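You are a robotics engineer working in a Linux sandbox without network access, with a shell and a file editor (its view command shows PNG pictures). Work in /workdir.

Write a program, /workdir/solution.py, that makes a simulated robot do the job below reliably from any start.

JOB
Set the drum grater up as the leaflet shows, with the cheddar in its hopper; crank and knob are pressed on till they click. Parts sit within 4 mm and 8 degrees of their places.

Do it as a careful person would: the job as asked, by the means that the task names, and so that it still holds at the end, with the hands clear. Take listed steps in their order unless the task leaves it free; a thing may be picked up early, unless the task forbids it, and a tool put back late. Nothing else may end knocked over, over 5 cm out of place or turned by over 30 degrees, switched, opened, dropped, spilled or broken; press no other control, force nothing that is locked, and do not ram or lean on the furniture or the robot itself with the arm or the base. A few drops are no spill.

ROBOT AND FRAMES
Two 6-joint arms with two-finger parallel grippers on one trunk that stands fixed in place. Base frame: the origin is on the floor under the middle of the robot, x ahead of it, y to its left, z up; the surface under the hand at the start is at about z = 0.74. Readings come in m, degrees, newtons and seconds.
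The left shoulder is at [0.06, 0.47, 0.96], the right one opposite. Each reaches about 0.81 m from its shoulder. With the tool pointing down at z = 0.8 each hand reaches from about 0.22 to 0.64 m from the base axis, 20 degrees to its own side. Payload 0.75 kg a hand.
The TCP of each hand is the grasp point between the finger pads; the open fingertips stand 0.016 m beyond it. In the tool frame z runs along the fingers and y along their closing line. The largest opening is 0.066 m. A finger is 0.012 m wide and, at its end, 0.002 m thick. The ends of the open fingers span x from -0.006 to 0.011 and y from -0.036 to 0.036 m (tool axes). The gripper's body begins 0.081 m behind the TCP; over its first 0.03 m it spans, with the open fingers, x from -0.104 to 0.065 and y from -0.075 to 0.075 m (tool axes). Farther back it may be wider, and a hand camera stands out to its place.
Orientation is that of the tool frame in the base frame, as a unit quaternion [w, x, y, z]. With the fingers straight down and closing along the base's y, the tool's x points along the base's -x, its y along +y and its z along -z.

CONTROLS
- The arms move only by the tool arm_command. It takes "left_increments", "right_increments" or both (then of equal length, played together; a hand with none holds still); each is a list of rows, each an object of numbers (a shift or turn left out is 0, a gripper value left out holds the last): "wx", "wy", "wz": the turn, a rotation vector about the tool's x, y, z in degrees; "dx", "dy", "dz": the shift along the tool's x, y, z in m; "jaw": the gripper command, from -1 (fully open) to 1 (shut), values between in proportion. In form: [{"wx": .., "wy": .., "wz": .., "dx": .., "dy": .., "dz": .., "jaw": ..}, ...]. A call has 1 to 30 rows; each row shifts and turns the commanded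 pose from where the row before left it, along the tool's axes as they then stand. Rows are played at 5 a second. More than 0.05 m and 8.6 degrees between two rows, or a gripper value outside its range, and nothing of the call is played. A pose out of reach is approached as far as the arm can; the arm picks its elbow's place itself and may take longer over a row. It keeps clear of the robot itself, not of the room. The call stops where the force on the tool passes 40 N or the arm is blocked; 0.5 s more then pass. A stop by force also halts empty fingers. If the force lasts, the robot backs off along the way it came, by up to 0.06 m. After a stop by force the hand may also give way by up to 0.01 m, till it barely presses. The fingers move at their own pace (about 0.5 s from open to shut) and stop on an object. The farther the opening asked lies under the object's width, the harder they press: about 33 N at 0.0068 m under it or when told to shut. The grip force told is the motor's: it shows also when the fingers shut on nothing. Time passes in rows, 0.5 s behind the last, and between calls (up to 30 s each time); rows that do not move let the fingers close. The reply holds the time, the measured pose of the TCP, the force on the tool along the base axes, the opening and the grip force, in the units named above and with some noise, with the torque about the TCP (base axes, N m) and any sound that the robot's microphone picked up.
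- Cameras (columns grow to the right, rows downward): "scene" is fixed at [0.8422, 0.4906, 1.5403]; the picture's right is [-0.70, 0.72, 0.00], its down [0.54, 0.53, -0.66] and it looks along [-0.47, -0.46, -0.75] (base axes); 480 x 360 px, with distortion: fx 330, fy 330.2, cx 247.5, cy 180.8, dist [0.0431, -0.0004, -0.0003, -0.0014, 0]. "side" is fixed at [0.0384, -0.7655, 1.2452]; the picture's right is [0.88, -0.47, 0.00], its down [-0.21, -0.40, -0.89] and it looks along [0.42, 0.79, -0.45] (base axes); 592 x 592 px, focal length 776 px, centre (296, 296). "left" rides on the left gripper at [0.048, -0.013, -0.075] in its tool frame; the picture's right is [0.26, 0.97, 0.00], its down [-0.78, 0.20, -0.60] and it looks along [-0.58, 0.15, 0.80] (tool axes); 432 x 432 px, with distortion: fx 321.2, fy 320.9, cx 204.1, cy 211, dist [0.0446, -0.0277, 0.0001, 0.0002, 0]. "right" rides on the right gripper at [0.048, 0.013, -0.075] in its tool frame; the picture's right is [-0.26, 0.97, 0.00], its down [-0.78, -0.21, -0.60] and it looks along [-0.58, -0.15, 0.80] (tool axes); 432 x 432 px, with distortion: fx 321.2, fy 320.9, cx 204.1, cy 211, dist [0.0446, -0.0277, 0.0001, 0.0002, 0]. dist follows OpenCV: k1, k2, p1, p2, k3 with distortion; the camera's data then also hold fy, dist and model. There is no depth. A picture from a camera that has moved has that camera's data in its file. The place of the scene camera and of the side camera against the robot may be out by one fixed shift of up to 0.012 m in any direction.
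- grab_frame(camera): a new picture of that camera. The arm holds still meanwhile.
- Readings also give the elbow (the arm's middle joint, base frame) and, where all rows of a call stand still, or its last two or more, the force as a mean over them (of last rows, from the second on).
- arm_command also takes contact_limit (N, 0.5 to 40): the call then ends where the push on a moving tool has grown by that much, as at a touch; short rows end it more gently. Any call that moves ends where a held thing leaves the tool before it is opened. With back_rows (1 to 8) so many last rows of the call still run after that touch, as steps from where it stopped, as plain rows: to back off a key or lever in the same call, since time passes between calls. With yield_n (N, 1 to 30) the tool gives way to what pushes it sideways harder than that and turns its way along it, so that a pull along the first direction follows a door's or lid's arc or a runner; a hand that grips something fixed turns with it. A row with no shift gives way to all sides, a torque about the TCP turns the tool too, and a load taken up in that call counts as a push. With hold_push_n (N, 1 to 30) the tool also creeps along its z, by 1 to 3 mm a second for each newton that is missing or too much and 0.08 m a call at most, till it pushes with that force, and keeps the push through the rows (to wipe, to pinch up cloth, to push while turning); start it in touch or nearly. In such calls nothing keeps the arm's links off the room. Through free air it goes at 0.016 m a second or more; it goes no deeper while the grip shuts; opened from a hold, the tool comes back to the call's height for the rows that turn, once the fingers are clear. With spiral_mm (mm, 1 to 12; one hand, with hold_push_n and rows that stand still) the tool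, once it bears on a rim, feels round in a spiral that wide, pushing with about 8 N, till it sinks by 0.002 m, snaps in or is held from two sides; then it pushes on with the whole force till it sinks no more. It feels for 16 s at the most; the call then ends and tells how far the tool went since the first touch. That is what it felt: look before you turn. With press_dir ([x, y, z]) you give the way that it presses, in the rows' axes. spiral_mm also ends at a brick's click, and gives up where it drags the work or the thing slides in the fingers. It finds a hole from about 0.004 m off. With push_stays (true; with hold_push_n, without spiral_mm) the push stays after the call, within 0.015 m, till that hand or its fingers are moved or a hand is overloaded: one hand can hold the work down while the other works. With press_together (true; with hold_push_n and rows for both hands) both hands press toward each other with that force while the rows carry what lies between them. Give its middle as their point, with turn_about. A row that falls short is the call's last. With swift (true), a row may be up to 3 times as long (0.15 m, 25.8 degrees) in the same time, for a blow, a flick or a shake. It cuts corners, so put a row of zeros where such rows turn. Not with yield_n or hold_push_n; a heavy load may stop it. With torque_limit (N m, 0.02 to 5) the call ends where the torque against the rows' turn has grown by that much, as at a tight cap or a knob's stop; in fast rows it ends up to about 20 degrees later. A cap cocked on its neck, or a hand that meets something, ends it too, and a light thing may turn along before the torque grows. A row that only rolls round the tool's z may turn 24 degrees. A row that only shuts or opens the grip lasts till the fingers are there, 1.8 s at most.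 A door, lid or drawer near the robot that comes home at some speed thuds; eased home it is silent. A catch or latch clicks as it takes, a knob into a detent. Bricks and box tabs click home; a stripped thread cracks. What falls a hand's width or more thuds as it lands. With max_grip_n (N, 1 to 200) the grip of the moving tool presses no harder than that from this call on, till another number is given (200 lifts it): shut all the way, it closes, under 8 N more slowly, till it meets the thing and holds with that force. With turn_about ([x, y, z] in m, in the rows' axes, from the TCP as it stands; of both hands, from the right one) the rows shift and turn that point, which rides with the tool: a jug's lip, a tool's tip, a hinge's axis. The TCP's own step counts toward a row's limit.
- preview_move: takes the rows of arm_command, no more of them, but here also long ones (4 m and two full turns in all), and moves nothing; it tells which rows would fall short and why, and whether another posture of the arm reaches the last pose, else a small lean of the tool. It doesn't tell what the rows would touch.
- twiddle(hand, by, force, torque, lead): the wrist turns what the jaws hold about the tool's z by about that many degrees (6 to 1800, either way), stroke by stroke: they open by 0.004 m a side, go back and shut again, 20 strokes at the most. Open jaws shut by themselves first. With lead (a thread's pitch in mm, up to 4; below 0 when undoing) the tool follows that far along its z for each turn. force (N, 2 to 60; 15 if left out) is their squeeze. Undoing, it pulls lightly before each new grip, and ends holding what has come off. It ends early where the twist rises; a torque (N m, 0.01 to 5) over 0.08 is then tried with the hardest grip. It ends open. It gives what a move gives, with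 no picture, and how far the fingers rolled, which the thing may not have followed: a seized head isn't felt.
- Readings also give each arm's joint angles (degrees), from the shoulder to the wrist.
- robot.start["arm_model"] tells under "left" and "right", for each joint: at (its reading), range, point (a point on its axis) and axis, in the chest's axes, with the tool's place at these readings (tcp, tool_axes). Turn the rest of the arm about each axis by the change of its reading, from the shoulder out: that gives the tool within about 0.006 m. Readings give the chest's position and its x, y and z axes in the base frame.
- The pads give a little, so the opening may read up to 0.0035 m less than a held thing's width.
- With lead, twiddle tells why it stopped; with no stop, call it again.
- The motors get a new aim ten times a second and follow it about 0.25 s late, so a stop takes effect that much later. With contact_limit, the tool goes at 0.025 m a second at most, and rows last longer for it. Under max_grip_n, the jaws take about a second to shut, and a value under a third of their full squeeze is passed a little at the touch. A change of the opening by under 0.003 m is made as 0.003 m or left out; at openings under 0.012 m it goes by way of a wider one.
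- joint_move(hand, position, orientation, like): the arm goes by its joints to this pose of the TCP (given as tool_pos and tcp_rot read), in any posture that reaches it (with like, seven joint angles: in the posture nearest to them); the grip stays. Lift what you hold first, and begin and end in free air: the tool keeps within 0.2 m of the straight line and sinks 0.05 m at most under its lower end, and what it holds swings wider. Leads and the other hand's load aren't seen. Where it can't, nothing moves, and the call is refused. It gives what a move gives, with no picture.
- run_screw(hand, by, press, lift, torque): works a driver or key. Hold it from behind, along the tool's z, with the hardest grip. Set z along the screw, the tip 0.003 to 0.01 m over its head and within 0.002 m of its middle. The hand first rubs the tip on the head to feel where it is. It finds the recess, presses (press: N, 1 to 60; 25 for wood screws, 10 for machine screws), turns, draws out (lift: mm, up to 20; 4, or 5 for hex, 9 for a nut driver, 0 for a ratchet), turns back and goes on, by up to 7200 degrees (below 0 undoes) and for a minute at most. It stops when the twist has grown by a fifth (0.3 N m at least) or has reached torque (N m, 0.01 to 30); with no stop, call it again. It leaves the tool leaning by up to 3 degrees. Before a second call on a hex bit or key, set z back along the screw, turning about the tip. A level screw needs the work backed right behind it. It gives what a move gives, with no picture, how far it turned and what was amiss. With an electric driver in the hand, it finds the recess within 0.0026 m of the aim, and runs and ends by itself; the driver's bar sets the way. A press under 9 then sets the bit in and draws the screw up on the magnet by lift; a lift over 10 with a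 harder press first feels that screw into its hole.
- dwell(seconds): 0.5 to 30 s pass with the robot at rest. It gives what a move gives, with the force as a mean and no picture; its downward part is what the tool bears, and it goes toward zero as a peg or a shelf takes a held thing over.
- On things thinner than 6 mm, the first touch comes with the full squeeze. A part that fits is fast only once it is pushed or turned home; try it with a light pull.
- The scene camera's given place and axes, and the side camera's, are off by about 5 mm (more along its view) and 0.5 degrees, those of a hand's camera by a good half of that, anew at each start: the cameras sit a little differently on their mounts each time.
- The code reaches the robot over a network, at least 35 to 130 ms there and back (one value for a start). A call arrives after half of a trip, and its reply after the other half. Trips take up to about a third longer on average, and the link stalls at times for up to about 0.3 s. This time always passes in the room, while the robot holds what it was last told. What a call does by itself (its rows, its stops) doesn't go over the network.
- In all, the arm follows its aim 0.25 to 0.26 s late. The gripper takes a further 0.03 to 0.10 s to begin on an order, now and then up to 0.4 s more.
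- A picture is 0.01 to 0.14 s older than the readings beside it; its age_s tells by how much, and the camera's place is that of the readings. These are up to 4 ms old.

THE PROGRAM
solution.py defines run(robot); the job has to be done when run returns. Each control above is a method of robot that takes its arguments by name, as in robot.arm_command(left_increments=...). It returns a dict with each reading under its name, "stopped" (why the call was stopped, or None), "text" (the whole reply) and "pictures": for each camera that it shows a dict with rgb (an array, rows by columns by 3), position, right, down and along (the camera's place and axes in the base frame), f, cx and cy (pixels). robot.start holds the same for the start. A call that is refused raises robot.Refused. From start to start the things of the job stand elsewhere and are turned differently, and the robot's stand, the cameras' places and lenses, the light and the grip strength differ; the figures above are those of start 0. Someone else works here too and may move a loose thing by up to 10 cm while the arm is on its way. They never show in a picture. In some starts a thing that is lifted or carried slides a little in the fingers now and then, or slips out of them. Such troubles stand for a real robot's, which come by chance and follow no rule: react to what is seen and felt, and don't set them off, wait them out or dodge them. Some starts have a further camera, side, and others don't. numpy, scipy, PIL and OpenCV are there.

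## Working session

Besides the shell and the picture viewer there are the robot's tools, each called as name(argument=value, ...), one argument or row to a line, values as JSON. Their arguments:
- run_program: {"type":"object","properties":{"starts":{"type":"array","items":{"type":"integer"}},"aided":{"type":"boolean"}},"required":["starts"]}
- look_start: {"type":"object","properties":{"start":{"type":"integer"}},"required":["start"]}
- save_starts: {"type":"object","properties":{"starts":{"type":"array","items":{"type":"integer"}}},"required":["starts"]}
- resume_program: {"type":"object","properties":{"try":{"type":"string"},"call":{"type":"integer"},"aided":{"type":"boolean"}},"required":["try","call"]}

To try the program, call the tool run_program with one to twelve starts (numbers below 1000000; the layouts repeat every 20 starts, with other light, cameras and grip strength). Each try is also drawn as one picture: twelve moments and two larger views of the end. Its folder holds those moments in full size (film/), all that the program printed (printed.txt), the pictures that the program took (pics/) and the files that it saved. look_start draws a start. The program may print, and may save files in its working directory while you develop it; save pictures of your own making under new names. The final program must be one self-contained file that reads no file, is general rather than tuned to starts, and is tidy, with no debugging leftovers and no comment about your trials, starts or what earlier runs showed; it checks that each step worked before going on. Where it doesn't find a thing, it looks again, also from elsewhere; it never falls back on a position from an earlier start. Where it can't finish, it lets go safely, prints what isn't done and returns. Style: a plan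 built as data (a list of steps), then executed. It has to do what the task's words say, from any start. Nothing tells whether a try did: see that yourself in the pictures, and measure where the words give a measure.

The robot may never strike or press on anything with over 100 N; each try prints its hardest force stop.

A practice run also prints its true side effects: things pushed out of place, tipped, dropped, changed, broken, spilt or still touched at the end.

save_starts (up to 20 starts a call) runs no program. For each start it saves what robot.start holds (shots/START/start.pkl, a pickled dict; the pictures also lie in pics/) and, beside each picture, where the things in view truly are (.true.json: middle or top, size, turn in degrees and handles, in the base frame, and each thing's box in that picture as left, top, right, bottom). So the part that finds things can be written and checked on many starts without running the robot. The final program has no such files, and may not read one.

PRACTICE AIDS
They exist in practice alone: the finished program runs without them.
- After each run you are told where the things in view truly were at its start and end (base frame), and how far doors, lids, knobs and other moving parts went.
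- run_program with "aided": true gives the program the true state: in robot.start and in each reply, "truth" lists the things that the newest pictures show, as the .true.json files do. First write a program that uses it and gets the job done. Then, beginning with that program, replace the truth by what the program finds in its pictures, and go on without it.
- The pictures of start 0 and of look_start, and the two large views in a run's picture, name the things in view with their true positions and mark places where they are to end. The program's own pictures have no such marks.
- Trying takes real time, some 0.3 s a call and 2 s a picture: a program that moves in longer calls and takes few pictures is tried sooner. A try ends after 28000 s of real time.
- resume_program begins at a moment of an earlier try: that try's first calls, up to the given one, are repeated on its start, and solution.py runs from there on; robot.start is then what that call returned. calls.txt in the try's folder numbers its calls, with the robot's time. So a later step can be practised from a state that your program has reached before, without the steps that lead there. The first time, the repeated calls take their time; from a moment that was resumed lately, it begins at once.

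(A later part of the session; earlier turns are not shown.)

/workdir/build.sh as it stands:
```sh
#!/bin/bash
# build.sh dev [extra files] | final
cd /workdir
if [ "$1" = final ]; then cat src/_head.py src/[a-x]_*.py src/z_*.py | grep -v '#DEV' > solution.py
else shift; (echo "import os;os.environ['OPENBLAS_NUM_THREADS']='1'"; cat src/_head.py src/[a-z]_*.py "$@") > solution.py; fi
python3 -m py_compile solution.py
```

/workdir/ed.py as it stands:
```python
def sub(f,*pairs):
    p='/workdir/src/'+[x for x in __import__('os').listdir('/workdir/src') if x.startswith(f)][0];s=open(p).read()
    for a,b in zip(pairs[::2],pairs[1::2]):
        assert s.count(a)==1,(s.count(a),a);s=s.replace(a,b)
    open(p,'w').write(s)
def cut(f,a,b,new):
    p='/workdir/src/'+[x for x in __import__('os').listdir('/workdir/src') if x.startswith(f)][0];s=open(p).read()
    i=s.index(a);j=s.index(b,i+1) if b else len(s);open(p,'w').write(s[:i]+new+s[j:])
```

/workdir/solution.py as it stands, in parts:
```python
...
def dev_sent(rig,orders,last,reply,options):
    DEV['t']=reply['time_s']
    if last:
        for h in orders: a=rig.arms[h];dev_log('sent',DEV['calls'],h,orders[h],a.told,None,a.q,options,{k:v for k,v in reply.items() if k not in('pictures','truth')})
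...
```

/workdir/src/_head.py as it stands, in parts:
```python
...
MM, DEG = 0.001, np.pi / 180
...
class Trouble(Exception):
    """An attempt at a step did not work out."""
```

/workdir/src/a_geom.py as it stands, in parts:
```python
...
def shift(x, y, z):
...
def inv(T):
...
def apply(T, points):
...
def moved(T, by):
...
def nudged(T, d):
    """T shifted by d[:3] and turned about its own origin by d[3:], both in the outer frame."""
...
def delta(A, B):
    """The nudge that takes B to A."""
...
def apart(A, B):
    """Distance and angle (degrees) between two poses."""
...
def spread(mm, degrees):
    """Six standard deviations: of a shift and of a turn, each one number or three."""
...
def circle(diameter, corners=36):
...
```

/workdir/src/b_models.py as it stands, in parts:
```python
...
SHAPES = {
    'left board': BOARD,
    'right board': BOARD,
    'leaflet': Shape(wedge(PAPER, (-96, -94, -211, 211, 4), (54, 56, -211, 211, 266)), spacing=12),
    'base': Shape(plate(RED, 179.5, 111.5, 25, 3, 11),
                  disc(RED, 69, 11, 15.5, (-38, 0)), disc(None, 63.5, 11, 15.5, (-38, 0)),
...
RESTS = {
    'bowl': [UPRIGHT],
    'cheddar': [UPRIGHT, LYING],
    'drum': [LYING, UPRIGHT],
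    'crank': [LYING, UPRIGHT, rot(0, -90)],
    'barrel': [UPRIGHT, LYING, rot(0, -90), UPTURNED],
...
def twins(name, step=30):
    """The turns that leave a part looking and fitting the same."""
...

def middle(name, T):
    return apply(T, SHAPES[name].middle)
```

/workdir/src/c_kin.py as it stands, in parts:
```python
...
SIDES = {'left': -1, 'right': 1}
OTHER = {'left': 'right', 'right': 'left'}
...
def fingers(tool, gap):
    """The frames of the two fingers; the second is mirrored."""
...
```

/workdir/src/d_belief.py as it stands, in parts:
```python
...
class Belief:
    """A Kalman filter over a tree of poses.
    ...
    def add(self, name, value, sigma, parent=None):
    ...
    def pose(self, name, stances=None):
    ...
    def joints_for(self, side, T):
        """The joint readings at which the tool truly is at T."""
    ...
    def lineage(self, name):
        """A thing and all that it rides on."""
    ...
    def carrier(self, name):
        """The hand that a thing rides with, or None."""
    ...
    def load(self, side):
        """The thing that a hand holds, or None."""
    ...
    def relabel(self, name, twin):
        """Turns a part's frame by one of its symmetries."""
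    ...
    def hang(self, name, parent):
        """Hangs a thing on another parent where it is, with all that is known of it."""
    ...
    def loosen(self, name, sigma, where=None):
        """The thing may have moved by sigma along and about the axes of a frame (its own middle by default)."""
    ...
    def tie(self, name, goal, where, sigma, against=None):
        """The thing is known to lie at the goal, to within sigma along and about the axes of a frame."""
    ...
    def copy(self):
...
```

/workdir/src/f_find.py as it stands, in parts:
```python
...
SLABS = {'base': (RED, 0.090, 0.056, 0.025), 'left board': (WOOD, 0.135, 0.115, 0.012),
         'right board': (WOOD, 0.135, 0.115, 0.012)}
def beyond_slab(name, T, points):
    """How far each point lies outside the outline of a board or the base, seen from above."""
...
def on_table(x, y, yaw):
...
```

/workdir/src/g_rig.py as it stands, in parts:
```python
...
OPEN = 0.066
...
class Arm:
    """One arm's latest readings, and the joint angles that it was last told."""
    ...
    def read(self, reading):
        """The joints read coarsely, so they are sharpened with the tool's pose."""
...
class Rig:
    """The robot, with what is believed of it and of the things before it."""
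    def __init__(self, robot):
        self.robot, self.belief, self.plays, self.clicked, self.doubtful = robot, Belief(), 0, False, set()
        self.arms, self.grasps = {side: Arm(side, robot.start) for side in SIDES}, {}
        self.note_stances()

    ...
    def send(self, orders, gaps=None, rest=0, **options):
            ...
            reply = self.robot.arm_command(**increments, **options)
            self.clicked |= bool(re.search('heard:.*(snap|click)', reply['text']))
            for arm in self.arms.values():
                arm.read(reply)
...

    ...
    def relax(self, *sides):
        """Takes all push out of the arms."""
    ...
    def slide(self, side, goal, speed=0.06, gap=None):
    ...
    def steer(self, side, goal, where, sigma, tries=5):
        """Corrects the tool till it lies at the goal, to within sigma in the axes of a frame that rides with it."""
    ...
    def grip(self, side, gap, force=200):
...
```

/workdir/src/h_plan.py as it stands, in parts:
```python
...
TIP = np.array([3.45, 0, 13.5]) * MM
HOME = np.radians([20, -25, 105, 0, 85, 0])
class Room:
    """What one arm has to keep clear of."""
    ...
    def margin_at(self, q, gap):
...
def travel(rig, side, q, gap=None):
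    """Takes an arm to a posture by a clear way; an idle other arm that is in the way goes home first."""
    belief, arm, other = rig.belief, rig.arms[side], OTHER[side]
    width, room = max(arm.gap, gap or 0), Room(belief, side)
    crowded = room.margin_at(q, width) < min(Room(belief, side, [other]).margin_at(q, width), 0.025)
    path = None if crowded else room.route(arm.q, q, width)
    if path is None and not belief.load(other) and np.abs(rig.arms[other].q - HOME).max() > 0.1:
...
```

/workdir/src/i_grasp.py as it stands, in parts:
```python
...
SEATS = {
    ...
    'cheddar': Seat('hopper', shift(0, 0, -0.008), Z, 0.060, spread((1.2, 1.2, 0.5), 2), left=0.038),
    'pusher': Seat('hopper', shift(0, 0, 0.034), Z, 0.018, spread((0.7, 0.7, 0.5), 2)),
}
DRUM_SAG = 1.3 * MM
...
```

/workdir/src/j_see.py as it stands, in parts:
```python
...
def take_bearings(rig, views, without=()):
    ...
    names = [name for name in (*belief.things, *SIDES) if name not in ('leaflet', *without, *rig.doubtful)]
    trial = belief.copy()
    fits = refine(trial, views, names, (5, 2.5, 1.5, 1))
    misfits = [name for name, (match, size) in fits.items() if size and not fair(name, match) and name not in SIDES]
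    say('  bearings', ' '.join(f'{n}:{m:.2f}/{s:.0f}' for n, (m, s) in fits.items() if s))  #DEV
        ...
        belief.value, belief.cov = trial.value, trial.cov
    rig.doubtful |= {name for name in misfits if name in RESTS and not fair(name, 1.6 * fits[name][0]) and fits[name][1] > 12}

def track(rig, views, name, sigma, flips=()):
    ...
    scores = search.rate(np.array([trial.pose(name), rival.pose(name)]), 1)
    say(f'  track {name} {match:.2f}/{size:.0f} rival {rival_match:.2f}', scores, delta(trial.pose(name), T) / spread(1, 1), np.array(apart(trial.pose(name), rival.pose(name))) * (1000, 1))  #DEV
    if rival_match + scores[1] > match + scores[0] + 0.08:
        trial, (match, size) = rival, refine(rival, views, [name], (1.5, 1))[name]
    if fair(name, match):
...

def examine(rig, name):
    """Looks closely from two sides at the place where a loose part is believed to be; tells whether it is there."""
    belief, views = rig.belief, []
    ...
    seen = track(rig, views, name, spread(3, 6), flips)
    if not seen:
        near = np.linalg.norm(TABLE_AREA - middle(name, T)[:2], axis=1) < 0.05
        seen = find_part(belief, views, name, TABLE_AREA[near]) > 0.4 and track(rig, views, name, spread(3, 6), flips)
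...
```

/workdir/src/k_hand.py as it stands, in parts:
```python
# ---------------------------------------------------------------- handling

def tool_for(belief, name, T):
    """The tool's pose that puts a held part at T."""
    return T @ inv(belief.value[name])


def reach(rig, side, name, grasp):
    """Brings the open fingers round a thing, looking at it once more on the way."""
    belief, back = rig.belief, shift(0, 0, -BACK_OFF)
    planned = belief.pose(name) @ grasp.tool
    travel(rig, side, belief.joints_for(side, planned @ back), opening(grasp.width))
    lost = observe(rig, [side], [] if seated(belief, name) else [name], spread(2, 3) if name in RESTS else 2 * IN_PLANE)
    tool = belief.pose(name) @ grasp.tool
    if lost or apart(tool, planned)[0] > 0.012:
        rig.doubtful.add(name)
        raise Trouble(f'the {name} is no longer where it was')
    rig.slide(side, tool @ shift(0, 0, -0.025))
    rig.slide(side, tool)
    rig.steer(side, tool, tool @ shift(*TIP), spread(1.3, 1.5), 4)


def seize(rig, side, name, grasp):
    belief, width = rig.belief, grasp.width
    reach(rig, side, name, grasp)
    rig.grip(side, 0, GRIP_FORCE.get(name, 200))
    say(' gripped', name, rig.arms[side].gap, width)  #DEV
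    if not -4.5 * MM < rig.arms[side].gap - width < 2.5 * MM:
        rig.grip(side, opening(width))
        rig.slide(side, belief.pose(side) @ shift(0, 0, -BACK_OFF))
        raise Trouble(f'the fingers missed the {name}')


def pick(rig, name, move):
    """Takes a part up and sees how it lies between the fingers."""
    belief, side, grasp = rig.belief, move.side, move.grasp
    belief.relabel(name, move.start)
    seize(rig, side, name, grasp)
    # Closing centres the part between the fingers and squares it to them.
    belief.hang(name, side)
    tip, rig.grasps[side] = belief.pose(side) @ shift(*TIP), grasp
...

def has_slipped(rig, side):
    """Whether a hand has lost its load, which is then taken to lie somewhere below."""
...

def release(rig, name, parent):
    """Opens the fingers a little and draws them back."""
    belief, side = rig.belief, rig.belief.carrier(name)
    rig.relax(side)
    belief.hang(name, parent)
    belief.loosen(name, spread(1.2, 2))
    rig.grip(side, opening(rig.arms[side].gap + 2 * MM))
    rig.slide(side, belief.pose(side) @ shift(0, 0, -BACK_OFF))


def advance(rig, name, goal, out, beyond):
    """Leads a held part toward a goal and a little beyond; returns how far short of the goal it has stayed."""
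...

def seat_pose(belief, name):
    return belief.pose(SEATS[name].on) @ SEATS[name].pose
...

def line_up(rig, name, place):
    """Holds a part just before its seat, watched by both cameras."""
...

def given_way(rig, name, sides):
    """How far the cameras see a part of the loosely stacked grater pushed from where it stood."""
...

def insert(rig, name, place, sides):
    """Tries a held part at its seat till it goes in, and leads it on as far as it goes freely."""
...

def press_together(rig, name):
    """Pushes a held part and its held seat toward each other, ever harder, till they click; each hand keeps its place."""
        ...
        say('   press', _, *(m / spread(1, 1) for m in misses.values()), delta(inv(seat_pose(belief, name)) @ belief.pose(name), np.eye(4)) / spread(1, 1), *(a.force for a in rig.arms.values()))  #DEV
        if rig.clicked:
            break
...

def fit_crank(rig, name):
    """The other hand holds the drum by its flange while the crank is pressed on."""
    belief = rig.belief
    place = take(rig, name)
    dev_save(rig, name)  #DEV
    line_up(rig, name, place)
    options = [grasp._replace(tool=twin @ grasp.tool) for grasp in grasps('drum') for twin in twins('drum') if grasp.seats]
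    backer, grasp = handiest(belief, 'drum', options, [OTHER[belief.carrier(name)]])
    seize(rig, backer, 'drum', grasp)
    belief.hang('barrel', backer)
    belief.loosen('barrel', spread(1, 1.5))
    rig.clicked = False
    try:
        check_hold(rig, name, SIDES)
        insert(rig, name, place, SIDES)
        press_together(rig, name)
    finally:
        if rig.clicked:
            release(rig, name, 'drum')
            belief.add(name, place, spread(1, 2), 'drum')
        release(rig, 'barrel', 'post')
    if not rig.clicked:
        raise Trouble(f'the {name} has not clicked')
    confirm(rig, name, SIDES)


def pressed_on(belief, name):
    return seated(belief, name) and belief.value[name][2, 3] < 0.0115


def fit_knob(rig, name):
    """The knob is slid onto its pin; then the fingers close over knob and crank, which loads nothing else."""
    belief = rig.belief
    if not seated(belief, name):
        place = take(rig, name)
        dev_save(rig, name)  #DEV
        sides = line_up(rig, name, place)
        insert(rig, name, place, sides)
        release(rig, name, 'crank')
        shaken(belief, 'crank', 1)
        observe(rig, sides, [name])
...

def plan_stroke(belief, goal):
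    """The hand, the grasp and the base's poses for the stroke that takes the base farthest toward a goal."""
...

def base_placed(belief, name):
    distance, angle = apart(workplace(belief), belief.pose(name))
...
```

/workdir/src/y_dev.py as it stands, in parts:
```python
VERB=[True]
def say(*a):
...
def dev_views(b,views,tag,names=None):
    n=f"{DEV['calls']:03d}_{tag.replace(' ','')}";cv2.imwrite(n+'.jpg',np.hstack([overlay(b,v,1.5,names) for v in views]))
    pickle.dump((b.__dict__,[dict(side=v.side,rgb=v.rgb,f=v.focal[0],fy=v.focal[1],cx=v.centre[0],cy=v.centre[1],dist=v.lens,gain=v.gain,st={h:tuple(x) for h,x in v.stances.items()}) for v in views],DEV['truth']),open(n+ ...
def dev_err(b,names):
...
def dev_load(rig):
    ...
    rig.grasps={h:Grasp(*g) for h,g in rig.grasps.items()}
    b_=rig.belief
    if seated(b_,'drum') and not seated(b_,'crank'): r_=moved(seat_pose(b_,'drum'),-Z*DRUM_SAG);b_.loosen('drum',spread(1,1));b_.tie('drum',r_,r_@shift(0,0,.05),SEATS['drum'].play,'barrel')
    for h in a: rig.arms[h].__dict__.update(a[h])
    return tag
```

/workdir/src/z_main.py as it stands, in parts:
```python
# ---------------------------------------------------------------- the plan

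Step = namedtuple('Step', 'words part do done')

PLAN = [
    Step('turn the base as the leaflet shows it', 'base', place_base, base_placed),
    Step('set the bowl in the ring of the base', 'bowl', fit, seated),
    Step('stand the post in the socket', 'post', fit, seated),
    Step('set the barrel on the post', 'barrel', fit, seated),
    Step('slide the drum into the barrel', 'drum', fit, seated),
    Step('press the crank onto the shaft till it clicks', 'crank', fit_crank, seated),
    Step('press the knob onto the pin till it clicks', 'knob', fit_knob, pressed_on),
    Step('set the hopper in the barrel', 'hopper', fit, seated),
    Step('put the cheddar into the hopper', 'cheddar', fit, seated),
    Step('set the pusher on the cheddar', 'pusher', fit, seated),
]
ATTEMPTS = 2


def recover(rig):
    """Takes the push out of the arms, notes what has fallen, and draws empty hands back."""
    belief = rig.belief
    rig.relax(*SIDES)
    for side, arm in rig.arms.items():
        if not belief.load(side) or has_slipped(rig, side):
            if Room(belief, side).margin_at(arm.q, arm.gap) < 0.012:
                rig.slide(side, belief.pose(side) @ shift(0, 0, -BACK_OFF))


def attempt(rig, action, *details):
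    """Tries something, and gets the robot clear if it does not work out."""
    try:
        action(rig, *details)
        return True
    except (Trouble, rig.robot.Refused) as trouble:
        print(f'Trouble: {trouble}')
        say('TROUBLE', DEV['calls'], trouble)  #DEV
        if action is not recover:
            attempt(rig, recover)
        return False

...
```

```bash
cd /workdir
cp -r src old/src_022; python3 - <<'E'
from ed import *
sub('i_',"0.018, spread((0.7, 0.7, 0.5), 2)),","0.018, spread((0.7, 0.7, 0.5), 2), left=0.005),")
sub('g_',"""        self.robot, self.belief, self.plays, self.clicked, self.doubtful = robot, Belief(), 0, False, set()
        self.arms, self.grasps = {side: Arm(side, robot.start) for side in SIDES}, {}
""","""        self.robot, self.belief, self.arms = robot, Belief(), {side: Arm(side, robot.start) for side in SIDES}
        self.plays, self.grasps, self.doubtful = 0, {}, set()
        self.pressing, self.clicked = None, set()
""","""            self.clicked |= bool(re.search('heard:.*(snap|click)', reply['text']))
""","""            if re.search('heard:.*(snap|click)', reply['text']):
                self.clicked.add(self.pressing)
""")
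sub('h_',"""    belief, arm, other = rig.belief, rig.arms[side], OTHER[side]
""","""    belief, arm, other = rig.belief, rig.arms[side], OTHER[side]
    if np.isnan(q).any():
        raise Trouble('the place is out of reach')
""")
sub('b_','''def middle(''','''def offset(name, A, B):
    """How far, and by what angle, two poses of a part differ, its symmetries apart."""
    centre = shift(*SHAPES[name].middle)
    return min((apart(A @ twin @ centre, B @ centre) for twin in twins(name, 1)), key=lambda pair: pair[1])


def middle(''')
sub('j_',"""    trial = belief.copy()
    fits = refine""","""    trial = belief.copy()
    PRIOR[0] = belief.copy()  #DEV
    fits = refine""",
"if name in RESTS and not fair(name, 1.6","if not fair(name, 1.6",
"""    if rival_match + scores[1] > match + scores[0] + 0.08:
""","""    distance, angle = offset(name, trial.pose(name), rival.pose(name))
    if rival_match - match + (scores[1] - scores[0]) * (distance > 5 * MM or angle > 10) > 0.08:
""","np.array(apart(trial.pose(name), rival.pose(name))) * (1000, 1))  #DEV","np.array(offset(name, trial.pose(name), rival.pose(name))) * (1000, 1))  #DEV",
'''def examine(rig, name):
    """Looks closely from two sides at the place where a loose part is believed to be; tells whether it is there."""''',
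'''def examine(rig, name):
    """Looks closely from two sides at the place where a part is believed to be; tells whether it is there."""''',
"    if not seen:\n        near","    if not seen and not seated(belief, name):\n        near")
open('src/j_see.py','a').write('''def find_slab(rig, name):
    """Looks down on the base or a board, which may have been moved."""
    belief, views = rig.belief, []
    for distance, rise, size in ((0.24, 65, 6), (0.33, 80, 50), (0.33, 55, 70)):
        views.append(look_at(rig, apply(belief.pose(name), SHAPES[name].skin[:12]), distance, views, rise=rise, without=[name]))
        take_bearings(rig, views[-1:], [other for other in belief.things if name in belief.lineage(other)])
        if track(rig, views, name, spread((size, size, 0.1), (0.02, 0.02, min(size, 20)))):
            dev_views(belief, views, name)  #DEV
            say(' slab', dev_err(belief, [name]))  #DEV
            return
    raise Trouble(f'the {name} is not in sight')


''')
sub('y_',"VERB=[True]","VERB=[True];PRIOR=[None]","pickle.dump((b.__dict__,[dict","pickle.dump(({**b.__dict__,'prior':PRIOR[0] and PRIOR[0].__dict__,'W':DEV.get('W')},[dict",
"    b_=rig.belief\n    if seated(b_,'drum') and not seated(b_,'crank'): r_=moved(seat_pose(b_,'drum'),-Z*DRUM_SAG);b_.loosen('drum',spread(1,1));b_.tie('drum',r_,r_@shift(0,0,.05),SEATS['drum'].play,'barrel')\n","")
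s=open('src/k_hand.py').read()
def between(a,b): i=s.index(a);return s[i:s.index(b,i+1) if b else len(s)]
drag=between('def plan_stroke(','def base_placed(');given=between('def given_way(','def insert(');press=between('def press_together(','def fit_crank(')
open('src/k_hand.py','w').write('''# ---------------------------------------------------------------- handling

GRIP_FORCE = {'cheddar': 5}


def tool_for(belief, name, T):
    """The tool's pose that puts a held part at T."""
    return T @ inv(belief.value[name])


def back_off(rig, side, width):
    """Opens the fingers a little wider than a thing is, and draws them back."""
    rig.grip(side, opening(width))
    rig.slide(side, rig.belief.pose(side) @ shift(0, 0, -BACK_OFF))


def reach(rig, side, name, grasp):
    """Brings the open fingers round a thing, looking at it once more on the way."""
    belief = rig.belief
    planned = belief.pose(name) @ grasp.tool
    travel(rig, side, belief.joints_for(side, planned @ shift(0, 0, -BACK_OFF)), opening(grasp.width))
    lost = observe(rig, [side], [] if seated(belief, name) else [name], spread(2, 3) if name in RESTS else 2 * IN_PLANE)
    belief.relabel(name, min(twins(name, 1), key=lambda twin: apart(belief.pose(name) @ twin @ grasp.tool, planned)[1]))
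    tool = belief.pose(name) @ grasp.tool
    if lost or apart(tool, planned)[0] > 0.012:
        rig.doubtful.add(name)
        raise Trouble(f'the {name} is no longer where it was')
    rig.slide(side, tool @ shift(0, 0, -0.025))
    rig.slide(side, tool)
    rig.steer(side, tool, tool @ shift(*TIP), spread(1.3, 1.5), 4)


def seize(rig, side, name, grasp):
    reach(rig, side, name, grasp)
    rig.grip(side, 0, GRIP_FORCE.get(name, 200))
    say(' gripped', name, rig.arms[side].gap, grasp.width, DEV['grip'][side])  #DEV
    if not max(grasp.width - 4.5 * MM, 1.2 * MM) < rig.arms[side].gap < grasp.width + 2.5 * MM:
        back_off(rig, side, max(grasp.width, rig.arms[side].gap))
        raise Trouble(f'the fingers missed the {name}')


def pick(rig, name, move):
    """Takes a part up and sees how it lies between the fingers."""
    belief, side, grasp = rig.belief, move.side, move.grasp
    belief.relabel(name, move.start)
    seize(rig, side, name, grasp)
    # Closing centres the part between the fingers and squares it to them.
    belief.hang(name, side)
    tip, rig.grasps[side] = belief.pose(side) @ shift(*TIP), grasp
    off = delta(inv(tip) @ belief.pose(name) @ grasp.tool @ shift(*TIP), np.eye(4)) * (1, 0, 1, 0, 1, 0)
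    belief.value[name] = shift(*TIP) @ nudged(np.eye(4), off) @ shift(*-TIP) @ inv(grasp.tool)
    belief.loosen(name, spread((1.2, 0.6, 1.2), (1.5, 3, 1.5)), tip)
    rig.slide(side, moved(belief.pose(side), LIFT * Z))
    check_hold(rig, name, [side])


'''+between('def has_slipped(','def release(')+'''def release(rig, name, parent):
    belief, side = rig.belief, rig.belief.carrier(name)
    rig.relax(side)
    belief.hang(name, parent)
    belief.loosen(name, spread(1.2, 2))
    back_off(rig, side, rig.arms[side].gap + 2 * MM)


'''+between('def advance(','def seat_pose(')+'''def put_aside(rig, name):
    """Sets a held or loose part down at a free spot."""
    belief = rig.belief
    if not belief.carrier(name):
        locate(rig, name)
        pick(rig, name, plan_move(belief, name, []))
    set_down(rig, name, plan_move(belief, name, [], held=rig.grasps[belief.carrier(name)]).end)


''')
open('src/l_base.py','w').write('''# ---------------------------------------------------------------- the base

'''+drag+'''def base_placed(rig, name):
    distance, angle = apart(workplace(rig.belief), rig.belief.pose(name))
    return distance < 0.018 and angle < 8 or seated(rig.belief, 'post')


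def in_the_way(belief):
    """The loose parts that the base would meet on its way to the workplace."""
    T = belief.pose('base')
    poses = [nudged(T, delta(workplace(belief), T) * share) for share in np.linspace(0, 1, 20)]
    clouds = {name: apply(belief.pose(name), SHAPES[name].edge) for name in RESTS if belief.parent.get(name, '') is None}
    return [name for name, cloud in clouds.items() if min(beyond_slab('base', U, cloud).min() for U in poses) < 4 * MM]


def place_base(rig, name):
    belief = rig.belief
    for other in [*filter(None, map(belief.load, SIDES)), *in_the_way(belief)]:
        put_aside(rig, other)
    for _ in range(6):
        if base_placed(rig, name):
            return
        side, grasp, poses = plan_stroke(belief, workplace(belief))
        seize(rig, side, name, grasp)
        try:
            drag(rig, side, poses)
        finally:
            T = belief.pose(name)
            belief.add(name, on_table(*T[:2, 3], np.arctan2(T[1, 0], T[0, 0])), spread((4, 4, 0.1), (0.02, 0.02, 4)))
            rig.relax(side)
            back_off(rig, side, OPEN)
            find_slab(rig, name)


''')
open('src/m_fit.py','w').write('''# ---------------------------------------------------------------- fitting the parts

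'''+between('def seat_pose(','def line_up(')+'''def before_seat(belief, name, place, distance):
    """A part's pose at some distance before it first touches its seat."""
    seat = SEATS[name]
    return belief.pose(seat.on) @ place @ shift(*seat.out * (seat.depth + distance))


def watch(rig, name, sides):
    """Looks at a held part and at the grater; both have to be about where they were."""
    belief, seat = rig.belief, SEATS[name]
    held = belief.value[name]
    shaken(belief, seat.on)
    seen = check_hold(rig, name, sides)
    if rig.doubtful & set(belief.lineage(seat.on)):
        raise Trouble('the grater is no longer as it was')
    if not seen:
        rig.doubtful.add(name)
    if not seen or np.any(np.array(offset(name, held, belief.value[name])) > (6 * MM, 10)):
        raise Trouble(f'the {name} has shifted in the fingers')


def line_up(rig, name, place):
    """Holds a part just before its seat, watched by both cameras."""
    belief, side = rig.belief, rig.belief.carrier(name)
    travel(rig, side, belief.joints_for(side, tool_for(belief, name, before_seat(belief, name, place, HOVER))))
    points = apply(before_seat(belief, name, place, HOVER / 3), SEATS[name].nose + np.c_[circle(0.02, 6), np.zeros(6)])
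    _, q = viewpoint(belief, OTHER[side], points, 0.16, [belief.pose((side, 'mount'))[:3, 3]], rise=30, without=[name])
    if q is not None:
        travel(rig, OTHER[side], q, OPEN)
    sides = [side] if q is None else list(SIDES)
    watch(rig, name, sides)
    rig.slide(side, tool_for(belief, name, before_seat(belief, name, place, 5 * MM)), 0.04)
    return sides


'''+given+'''def try_seat(rig, name, place, sides):
    """Aims a held part at its seat, dips it in and leads it on as far as it goes freely; tells whether it got there."""
    belief, seat, side = rig.belief, SEATS[name], rig.belief.carrier(name)

    def short_of(left, beyond):
        goal = before_seat(belief, name, place, left - seat.depth)
        advance(rig, name, goal, goal[:3, :3] @ seat.out, beyond)
        short = (inv(belief.pose(seat.on) @ place) @ belief.pose(name))[:3, 3] @ seat.out - left
        return short + (max(given_way(rig, seat.on, sides) - 2 * MM, 0) if name == 'knob' else 0)

    watch(rig, name, sides)
    start, dip = before_seat(belief, name, place, 4 * MM), min(seat.depth, 7 * MM)
    rig.steer(side, tool_for(belief, name, start), start @ shift(*seat.nose), spread((0.8, 0.8, 2), 1.5))
    return (short_of(seat.depth - dip, 2 * MM) < dip - 2.5 * MM
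            and any(short_of(seat.left, beyond) < 1.5 * MM for beyond in (2 * MM, 5 * MM, 9 * MM)))


def insert(rig, name, place, sides):
    """Tries a held part at its seat till it goes in; after each miss it is drawn straight out again."""
    belief, side = rig.belief, rig.belief.carrier(name)
    for _ in range(6):
        home = False
        try:
            home = try_seat(rig, name, place, sides)
        finally:
            if not home and belief.load(side) == name and name not in rig.clicked:
                rig.slide(side, tool_for(belief, name, before_seat(belief, name, place, 5 * MM)), 0.04)
        if home or name in rig.clicked:
            return
    rig.doubtful.add(name)
    raise Trouble(f'the {name} does not go in')


def confirm(rig, name, sides=()):
    """Sees that a part lies in its seat, looking closer if need be; one that does not is taken as loose again."""
    belief, seat = rig.belief, SEATS[name]

    def rest():
        return moved(seat_pose(belief, name), -Z * DRUM_SAG * (name == 'drum'))

    def in_place():
        distance, angle = offset(name, belief.pose(name), rest())
        say('FIT', name, round(distance / MM, 1), round(angle, 1))  #DEV
        return distance < 3.8 * MM and angle < 7.5

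    shaken(belief, seat.on)
    if not (sides and not observe(rig, sides, [name]) and in_place() or examine(rig, name) and in_place()):
        if name not in belief.parent.values() and name not in rig.clicked:
            belief.hang(name, None)
        raise Trouble(f'the {name} is not seen in its seat')
    belief.relabel(name, min(twins(name, 1), key=lambda twin: apart(belief.value[name] @ twin, seat.pose)[1]))
    belief.tie(name, rest(), rest() @ shift(*SHAPES[name].middle), seat.play, seat.on)


def fit(rig, name):
    """Fits a part that its own weight keeps in its seat."""
    place = take(rig, name)
    dev_save(rig, name)  #DEV
    sides = line_up(rig, name, place)
    insert(rig, name, place, sides)
    release(rig, name, SEATS[name].on)
    rig.belief.value[name] = place
    confirm(rig, name, sides)


def pressed_on(rig, name):
    return name in rig.clicked and seated(rig.belief, name)


'''+press.replace('if rig.clicked:','if name in rig.clicked:')+'''def fit_crank(rig, name):
    """The other hand holds the drum by its flange while the crank is pressed on."""
    belief = rig.belief
    place = take(rig, name)
    dev_save(rig, name)  #DEV
    watch(rig, name, line_up(rig, name, place))
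    options = [grasp._replace(tool=twin @ grasp.tool) for grasp in grasps('drum') for twin in twins('drum') if grasp.seats]
    backer, grasp = handiest(belief, 'drum', options, [OTHER[belief.carrier(name)]])
    seize(rig, backer, 'drum', grasp)
    belief.hang('barrel', backer)
    belief.loosen('barrel', spread(1, 1.5))
    rig.pressing = name
    try:
        insert(rig, name, place, SIDES)
        press_together(rig, name)
    finally:
        if name in rig.clicked:
            release(rig, name, 'drum')
            belief.add(name, place, SEATS[name].play, 'drum')
        release(rig, 'barrel', 'post')
        shaken(belief, 'drum', 1)
        observe(rig, SIDES)
    if name not in rig.clicked:
        rig.slide(OTHER[backer], tool_for(belief, name, before_seat(belief, name, place, HOVER)), 0.04)
        raise Trouble(f'the {name} has not clicked')


def fit_knob(rig, name):
    """The knob is slid onto its pin; then the fingers close over knob and crank, which loads nothing else."""
    belief, rig.pressing = rig.belief, name
    if not seated(belief, name):
        place = take(rig, name)
        dev_save(rig, name)  #DEV
        sides = line_up(rig, name, place)
        insert(rig, name, place, sides)
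        release(rig, name, 'crank')
        shaken(belief, 'crank', 1)
        if observe(rig, sides, [name]) and not examine(rig, name):
            belief.hang(name, None)
            raise Trouble(f'the {name} has not stayed on its pin')
        say('KNOB', delta(belief.value[name], place) / spread(1, 1))  #DEV
        dev_save(rig, name)  #DEV
    width = max(belief.value[name][2, 3], 0.012) + 0.033
    options = [Grasp(tool, width, 0, True) for tool in tools_round(Pinch((31, 0, width / 2 / MM), Z, width / MM), step=3)]
    side, grasp = handiest(belief, 'crank', options, ['right'], [name, 'left'])
    reach(rig, side, 'crank', grasp)
    rig.grip(side, 0)
    say('VISE', rig.clicked, rig.arms[side].gap, width, DEV['grip'][side])  #DEV
    gap = rig.arms[side].gap
    back_off(rig, side, width)
    if gap < 0.036:
        belief.hang(name, None)
    if name not in rig.clicked:
        raise Trouble(f'the {name} has not clicked')
    belief.add(name, SEATS[name].pose, SEATS[name].play, 'crank')
    shaken(belief, 'drum', 1)
    observe(rig, SIDES)


''')
open('src/z_main.py','w').write('''# ---------------------------------------------------------------- the plan

Step = namedtuple('Step', 'words part do done')


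def in_seat(rig, name):
    return seated(rig.belief, name)


PLAN = [
    Step('stand the base as the leaflet shows it', 'base', place_base, base_placed),
    Step('set the bowl in the ring of the base', 'bowl', fit, in_seat),
    Step('stand the post in the socket', 'post', fit, in_seat),
    Step('set the barrel on the post', 'barrel', fit, in_seat),
    Step('slide the drum into the barrel', 'drum', fit, in_seat),
    Step('press the crank onto the shaft till it clicks', 'crank', fit_crank, pressed_on),
    Step('press the knob onto the pin till it clicks', 'knob', fit_knob, pressed_on),
    Step('set the hopper in the barrel', 'hopper', fit, in_seat),
    Step('put the cheddar into the hopper', 'cheddar', fit, in_seat),
    Step('set the pusher on the cheddar', 'pusher', fit, in_seat),
]
ATTEMPTS = 6


def recover(rig):
    """Takes the push out of the arms, notes what has fallen, and draws empty hands back."""
    belief = rig.belief
    rig.relax(*SIDES)
    for side, arm in rig.arms.items():
        if not belief.load(side) or has_slipped(rig, side):
            if Room(belief, side).margin_at(arm.q, arm.gap) < 0.012:
                rig.slide(side, belief.pose(side) @ shift(0, 0, -BACK_OFF))


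def attempt(rig, action, *details):
    """Tries something; if it does not work out, says why and gets the robot clear."""
    try:
        action(rig, *details)
    except (Trouble, rig.robot.Refused) as trouble:
        print(f'Trouble: {trouble}')
        say('TROUBLE', DEV['calls'], trouble)  #DEV
        if action is not recover:
            attempt(rig, recover)


def clear_doubt(rig, name):
    """Looks after a thing that was not seen where it should be."""
    say('doubt', name)  #DEV
    if rig.belief.carrier(name):
        put_aside(rig, name)
    else:
        (find_slab if name in SLABS else confirm if seated(rig.belief, name) else locate)(rig, name)


def withdraw(rig, side):
    """Sets down what a hand still holds, and takes it clear of the table."""
    if rig.belief.load(side):
        put_aside(rig, rig.belief.load(side))
    travel(rig, side, HOME, OPEN)


def run(robot):
    rig, tries = Rig(robot), []
    if not dev_load(rig):
        survey(rig)
    while (step := next((step for step in PLAN if not step.done(rig, step.part)), None)) and tries.count(step) < ATTEMPTS:
        dev_save(rig, step.part)  #DEV
        for name in sorted(rig.doubtful):
            attempt(rig, clear_doubt, name)
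        if all(earlier.done(rig, earlier.part) for earlier in PLAN[:PLAN.index(step)]):
            attempt(rig, step.do, step.part)
        tries.append(step)
    dev_save(rig, 'end')  #DEV
    for side in (*SIDES, *SIDES):
        attempt(rig, withdraw, side)
    undone = [step.words for step in PLAN if not step.done(rig, step.part)]
    print('Not done: ' + '; '.join(undone) if undone else 'The grater is set up.')
''')
E
./build.sh dev
```

```text
(no output)
```

run_program(
  starts=[0,3,4,9],
  aided=true,
)

```text
start 0: the program crashed; ended at 90 s after 28 calls; force stops 0; side effects: grater base is still touched; picture: runs/023_start0/film.png
truly, at the start (base frame, m): grater base middle [0.431, 0.005, 0.757], turned 2.0 degrees; grater post middle [0.423, -0.15, 0.791], turned -3.0 degrees; grater barrel middle [0.423, 0.248, 0.798], turned 9.0 degrees; grating drum middle [0.339, 0.355, 0.779], turned 83.0 degrees; grater hopper middle [0.469, -0.297, 0.778], turned -128.0 degrees; cheddar block middle [0.344, -0.359, 0.773], turned -72.0 degrees; grater pusher middle [0.402, -0.36, 0.782], turned -72.0 degrees; small blue bowl middle [0.507, 0.361, 0.775], turned 145.0 degrees; grater crank middle [0.333, -0.182, 0.764], turned 6.0 degrees; grater knob middle [0.329, -0.264, 0.764], turned 6.0 degrees; prep board middle [0.396, -0.265, 0.746], turned -84.0 degrees; prep board middle [0.391, 0.3, 0.75], turned -97.0 degrees; grater leaflet middle [0.667, 0.063, 0.873], turned -85.0 degrees
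truly, at the end (base frame, m): grater base middle [0.43, 0.005, 0.757], turned 1.0 degrees; grater post middle [0.423, -0.15, 0.791], turned -3.0 degrees; grater barrel middle [0.423, 0.248, 0.798], turned 9.0 degrees; grating drum middle [0.339, 0.355, 0.779], turned 83.0 degrees; grater hopper middle [0.469, -0.297, 0.778], turned -128.0 degrees; cheddar block middle [0.344, -0.359, 0.773], turned -72.0 degrees; grater pusher middle [0.402, -0.36, 0.782], turned -72.0 degrees; small blue bowl middle [0.507, 0.361, 0.775], turned 145.0 degrees; grater crank middle [0.333, -0.182, 0.764], turned 6.0 degrees; grater knob middle [0.329, -0.264, 0.764], turned 6.0 degrees; grater leaflet middle [0.667, 0.063, 0.873], turned -85.0 degrees; prep board middle [0.396, -0.265, 0.746], turned -84.0 degrees; prep board middle [0.391, 0.3, 0.75], turned -97.0 degrees
Traceback (most recent call last):
  File "solution.py", line 2330, in run
    attempt(rig, step.do, step.part)
    ~~~~~~~^^^^^^^^^^^^^^^^^^^^^^^^^
  File "solution.py", line 2297, in attempt
    action(rig, *details)
    ~~~~~~^^^^^^^^^^^^^^^
  File "solution.py", line 1975, in place_base
    seize(rig, side, name, grasp)
    ~~~~~^^^^^^^^^^^^^^^^^^^^^^^^
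  File "solution.py", line 1832, in seize
    say(' gripped', name, rig.arms[side].gap, grasp.width, DEV['grip'][side])  #DEV
                                                           ~~~^^^^^^^^
KeyError: 'grip'

start 3: the program crashed; ended at 90 s after 28 calls; force stops 0; side effects: grater base is still touched; picture: runs/023_start3/film.png
truly, at the start (base frame, m): grater base middle [0.533, -0.054, 0.757], turned -91.0 degrees; grater post middle [0.423, -0.448, 0.791], turned 127.0 degrees; grater barrel middle [0.421, 0.112, 0.798], turned -48.0 degrees; grating drum middle [0.411, 0.248, 0.779], turned 90.0 degrees; grater hopper middle [0.554, -0.422, 0.778], turned -117.0 degrees; cheddar block middle [0.363, -0.374, 0.773], turned 132.0 degrees; grater pusher middle [0.462, -0.348, 0.782], turned -72.0 degrees; small blue bowl middle [0.539, 0.24, 0.775], turned 175.0 degrees; grater crank middle [0.42, -0.226, 0.764], turned -5.0 degrees; grater knob middle [0.401, -0.306, 0.764], turned -5.0 degrees; prep board middle [0.466, -0.32, 0.746], turned -95.0 degrees; prep board middle [0.469, 0.2, 0.75], turned -90.0 degrees; grater leaflet middle [0.718, -0.015, 0.873], turned -87.0 degrees
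truly, at the end (base frame, m): grater base middle [0.533, -0.054, 0.757], turned -91.0 degrees; grater post middle [0.423, -0.448, 0.791], turned 127.0 degrees; grater barrel middle [0.421, 0.112, 0.798], turned -48.0 degrees; grating drum middle [0.411, 0.248, 0.779], turned 90.0 degrees; grater hopper middle [0.554, -0.422, 0.778], turned -117.0 degrees; cheddar block middle [0.363, -0.374, 0.773], turned 132.0 degrees; grater pusher middle [0.462, -0.348, 0.782], turned -72.0 degrees; small blue bowl middle [0.539, 0.24, 0.775], turned 175.0 degrees; grater crank middle [0.42, -0.226, 0.764], turned -5.0 degrees; grater knob middle [0.401, -0.306, 0.764], turned -5.0 degrees; grater leaflet middle [0.718, -0.015, 0.873], turned -87.0 degrees; prep board middle [0.466, -0.32, 0.746], turned -95.0 degrees; prep board middle [0.469, 0.2, 0.75], turned -90.0 degrees
Traceback (most recent call last):
  File "solution.py", line 2330, in run
    attempt(rig, step.do, step.part)
    ~~~~~~~^^^^^^^^^^^^^^^^^^^^^^^^^
  File "solution.py", line 2297, in attempt
    action(rig, *details)
    ~~~~~~^^^^^^^^^^^^^^^
  File "solution.py", line 1975, in place_base
    seize(rig, side, name, grasp)
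    ~~~~~^^^^^^^^^^^^^^^^^^^^^^^^
  File "solution.py", line 1832, in seize
    say(' gripped', name, rig.arms[side].gap, grasp.width, DEV['grip'][side])  #DEV
                                                           ~~~^^^^^^^^
KeyError: 'grip'

start 4: the program crashed; ended at 90 s after 29 calls; force stops 0; side effects: grater base is still touched; picture: runs/023_start4/film.png
truly, at the start (base frame, m): grater base middle [0.415, 0.054, 0.757], turned 89.0 degrees; grater post middle [0.437, -0.096, 0.791], turned -36.0 degrees; grater barrel middle [0.299, 0.28, 0.798], turned -101.0 degrees; grating drum middle [0.297, 0.434, 0.779], turned 83.0 degrees; grater hopper middle [0.454, -0.237, 0.778], turned 18.0 degrees; cheddar block middle [0.355, -0.218, 0.773], turned 173.0 degrees; grater pusher middle [0.323, -0.302, 0.782], turned 36.0 degrees; small blue bowl middle [0.446, 0.338, 0.775], turned 127.0 degrees; grater crank middle [0.296, -0.126, 0.764], turned 0.0 degrees; grater knob middle [0.282, -0.208, 0.764], turned 0.0 degrees; prep board middle [0.348, -0.217, 0.746], turned -90.0 degrees; grater leaflet middle [0.622, 0.001, 0.873], turned -85.0 degrees; prep board middle [0.349, 0.379, 0.75], turned -97.0 degrees
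truly, at the end (base frame, m): grater base middle [0.415, 0.054, 0.757], turned 89.0 degrees; grater post middle [0.437, -0.096, 0.791], turned -36.0 degrees; grater barrel middle [0.299, 0.28, 0.798], turned -101.0 degrees; grating drum middle [0.297, 0.434, 0.779], turned 83.0 degrees; grater hopper middle [0.454, -0.237, 0.778], turned 18.0 degrees; cheddar block middle [0.355, -0.218, 0.773], turned 173.0 degrees; grater pusher middle [0.323, -0.302, 0.782], turned 36.0 degrees; small blue bowl middle [0.446, 0.338, 0.775], turned 127.0 degrees; grater crank middle [0.296, -0.126, 0.764], turned 0.0 degrees; grater knob middle [0.282, -0.208, 0.764], turned 0.0 degrees; grater leaflet middle [0.622, 0.001, 0.873], turned -85.0 degrees; prep board middle [0.349, 0.379, 0.75], turned -97.0 degrees; prep board middle [0.348, -0.217, 0.746], turned -90.0 degrees
Traceback (most recent call last):
  File "solution.py", line 2330, in run
    attempt(rig, step.do, step.part)
    ~~~~~~~^^^^^^^^^^^^^^^^^^^^^^^^^
  File "solution.py", line 2297, in attempt
    action(rig, *details)
    ~~~~~~^^^^^^^^^^^^^^^
  File "solution.py", line 1975, in place_base
    seize(rig, side, name, grasp)
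    ~~~~~^^^^^^^^^^^^^^^^^^^^^^^^
  File "solution.py", line 1832, in seize
    say(' gripped', name, rig.arms[side].gap, grasp.width, DEV['grip'][side])  #DEV
                                                           ~~~^^^^^^^^
KeyError: 'grip'

start 9: the program crashed; ended at 89 s after 28 calls; force stops 0; side effects: grater base is still touched; picture: runs/023_start9/film.png
truly, at the start (base frame, m): grater base middle [0.462, -0.04, 0.757], turned -92.0 degrees; grater post middle [0.432, -0.202, 0.791], turned -82.0 degrees; grater barrel middle [0.483, 0.23, 0.798], turned 82.0 degrees; grating drum middle [0.356, 0.272, 0.779], turned 89.0 degrees; grater hopper middle [0.495, -0.325, 0.778], turned -19.0 degrees; cheddar block middle [0.395, -0.352, 0.773], turned -22.0 degrees; grater pusher middle [0.454, -0.403, 0.782], turned -92.0 degrees; small blue bowl middle [0.358, 0.14, 0.775], turned 74.0 degrees; grater crank middle [0.341, -0.217, 0.764], turned -2.0 degrees; grater knob middle [0.325, -0.298, 0.764], turned -2.0 degrees; prep board middle [0.391, -0.309, 0.746], turned -92.0 degrees; prep board middle [0.414, 0.224, 0.75], turned -91.0 degrees; grater leaflet middle [0.666, -0.033, 0.873], turned -86.0 degrees
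truly, at the end (base frame, m): grater base middle [0.462, -0.04, 0.757], turned -92.0 degrees; grater post middle [0.432, -0.202, 0.791], turned -82.0 degrees; grater barrel middle [0.483, 0.23, 0.798], turned 82.0 degrees; grating drum middle [0.356, 0.272, 0.779], turned 89.0 degrees; grater hopper middle [0.495, -0.325, 0.778], turned -19.0 degrees; cheddar block middle [0.395, -0.352, 0.773], turned -22.0 degrees; grater pusher middle [0.454, -0.403, 0.782], turned -92.0 degrees; small blue bowl middle [0.358, 0.14, 0.775], turned 74.0 degrees; grater crank middle [0.341, -0.217, 0.764], turned -2.0 degrees; grater knob middle [0.325, -0.298, 0.764], turned -2.0 degrees; grater leaflet middle [0.666, -0.033, 0.873], turned -86.0 degrees; prep board middle [0.391, -0.309, 0.746], turned -92.0 degrees; prep board middle [0.414, 0.224, 0.75], turned -91.0 degrees
Traceback (most recent call last):
  File "solution.py", line 2330, in run
    attempt(rig, step.do, step.part)
    ~~~~~~~^^^^^^^^^^^^^^^^^^^^^^^^^
  File "solution.py", line 2297, in attempt
    action(rig, *details)
    ~~~~~~^^^^^^^^^^^^^^^
  File "solution.py", line 1975, in place_base
    seize(rig, side, name, grasp)
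    ~~~~~^^^^^^^^^^^^^^^^^^^^^^^^
  File "solution.py", line 1832, in seize
    say(' gripped', name, rig.arms[side].gap, grasp.width, DEV['grip'][side])  #DEV
                                                           ~~~^^^^^^^^
KeyError: 'grip'
```

```bash
cd /workdir && python3 - <<'E'
from ed import *
sub('y_',"    DEV['t']=reply['time_s']\n","    DEV['t']=reply['time_s'];DEV['grip']={h:reply[h+'_grasp_force'] for h in SIDES}\n")
E
cat > lint.py <<'E'
import symtable,builtins,sys,ast,re
src=open('/workdir/solution.py').read();top=symtable.symtable(src,'s','exec');G={s.get_name() for s in top.get_symbols() if s.is_assigned() or s.is_imported() or s.is_namespace()};used=set()
def walk(t):
    for s in t.get_symbols():
        n=s.get_name()
        if s.is_referenced() and (s.is_global() or t is top):
            used.add(n)
            if n not in G and not hasattr(builtins,n): print('undefined',n,'in',t.get_name())
        if len(sys.argv)>1 and t is not top and str(t.get_type()).lower().endswith('function') and s.is_local() and not s.is_referenced() and n!='_' and not any(n in [x.get_name() for x in c.get_symbols()] for c in t.get_children()): print('unused local',n,'in',t.get_name())
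    for c in t.get_children(): walk(c)
walk(top)
if len(sys.argv)>1: print('unused',G-used-{'run'});print('long',[(i+1,len(l)) for i,l in enumerate(src.split('\n')) if len(l)>120])
E
echo 'python3 lint.py' >> build.sh; ./build.sh dev
```

```text
(no output)
```

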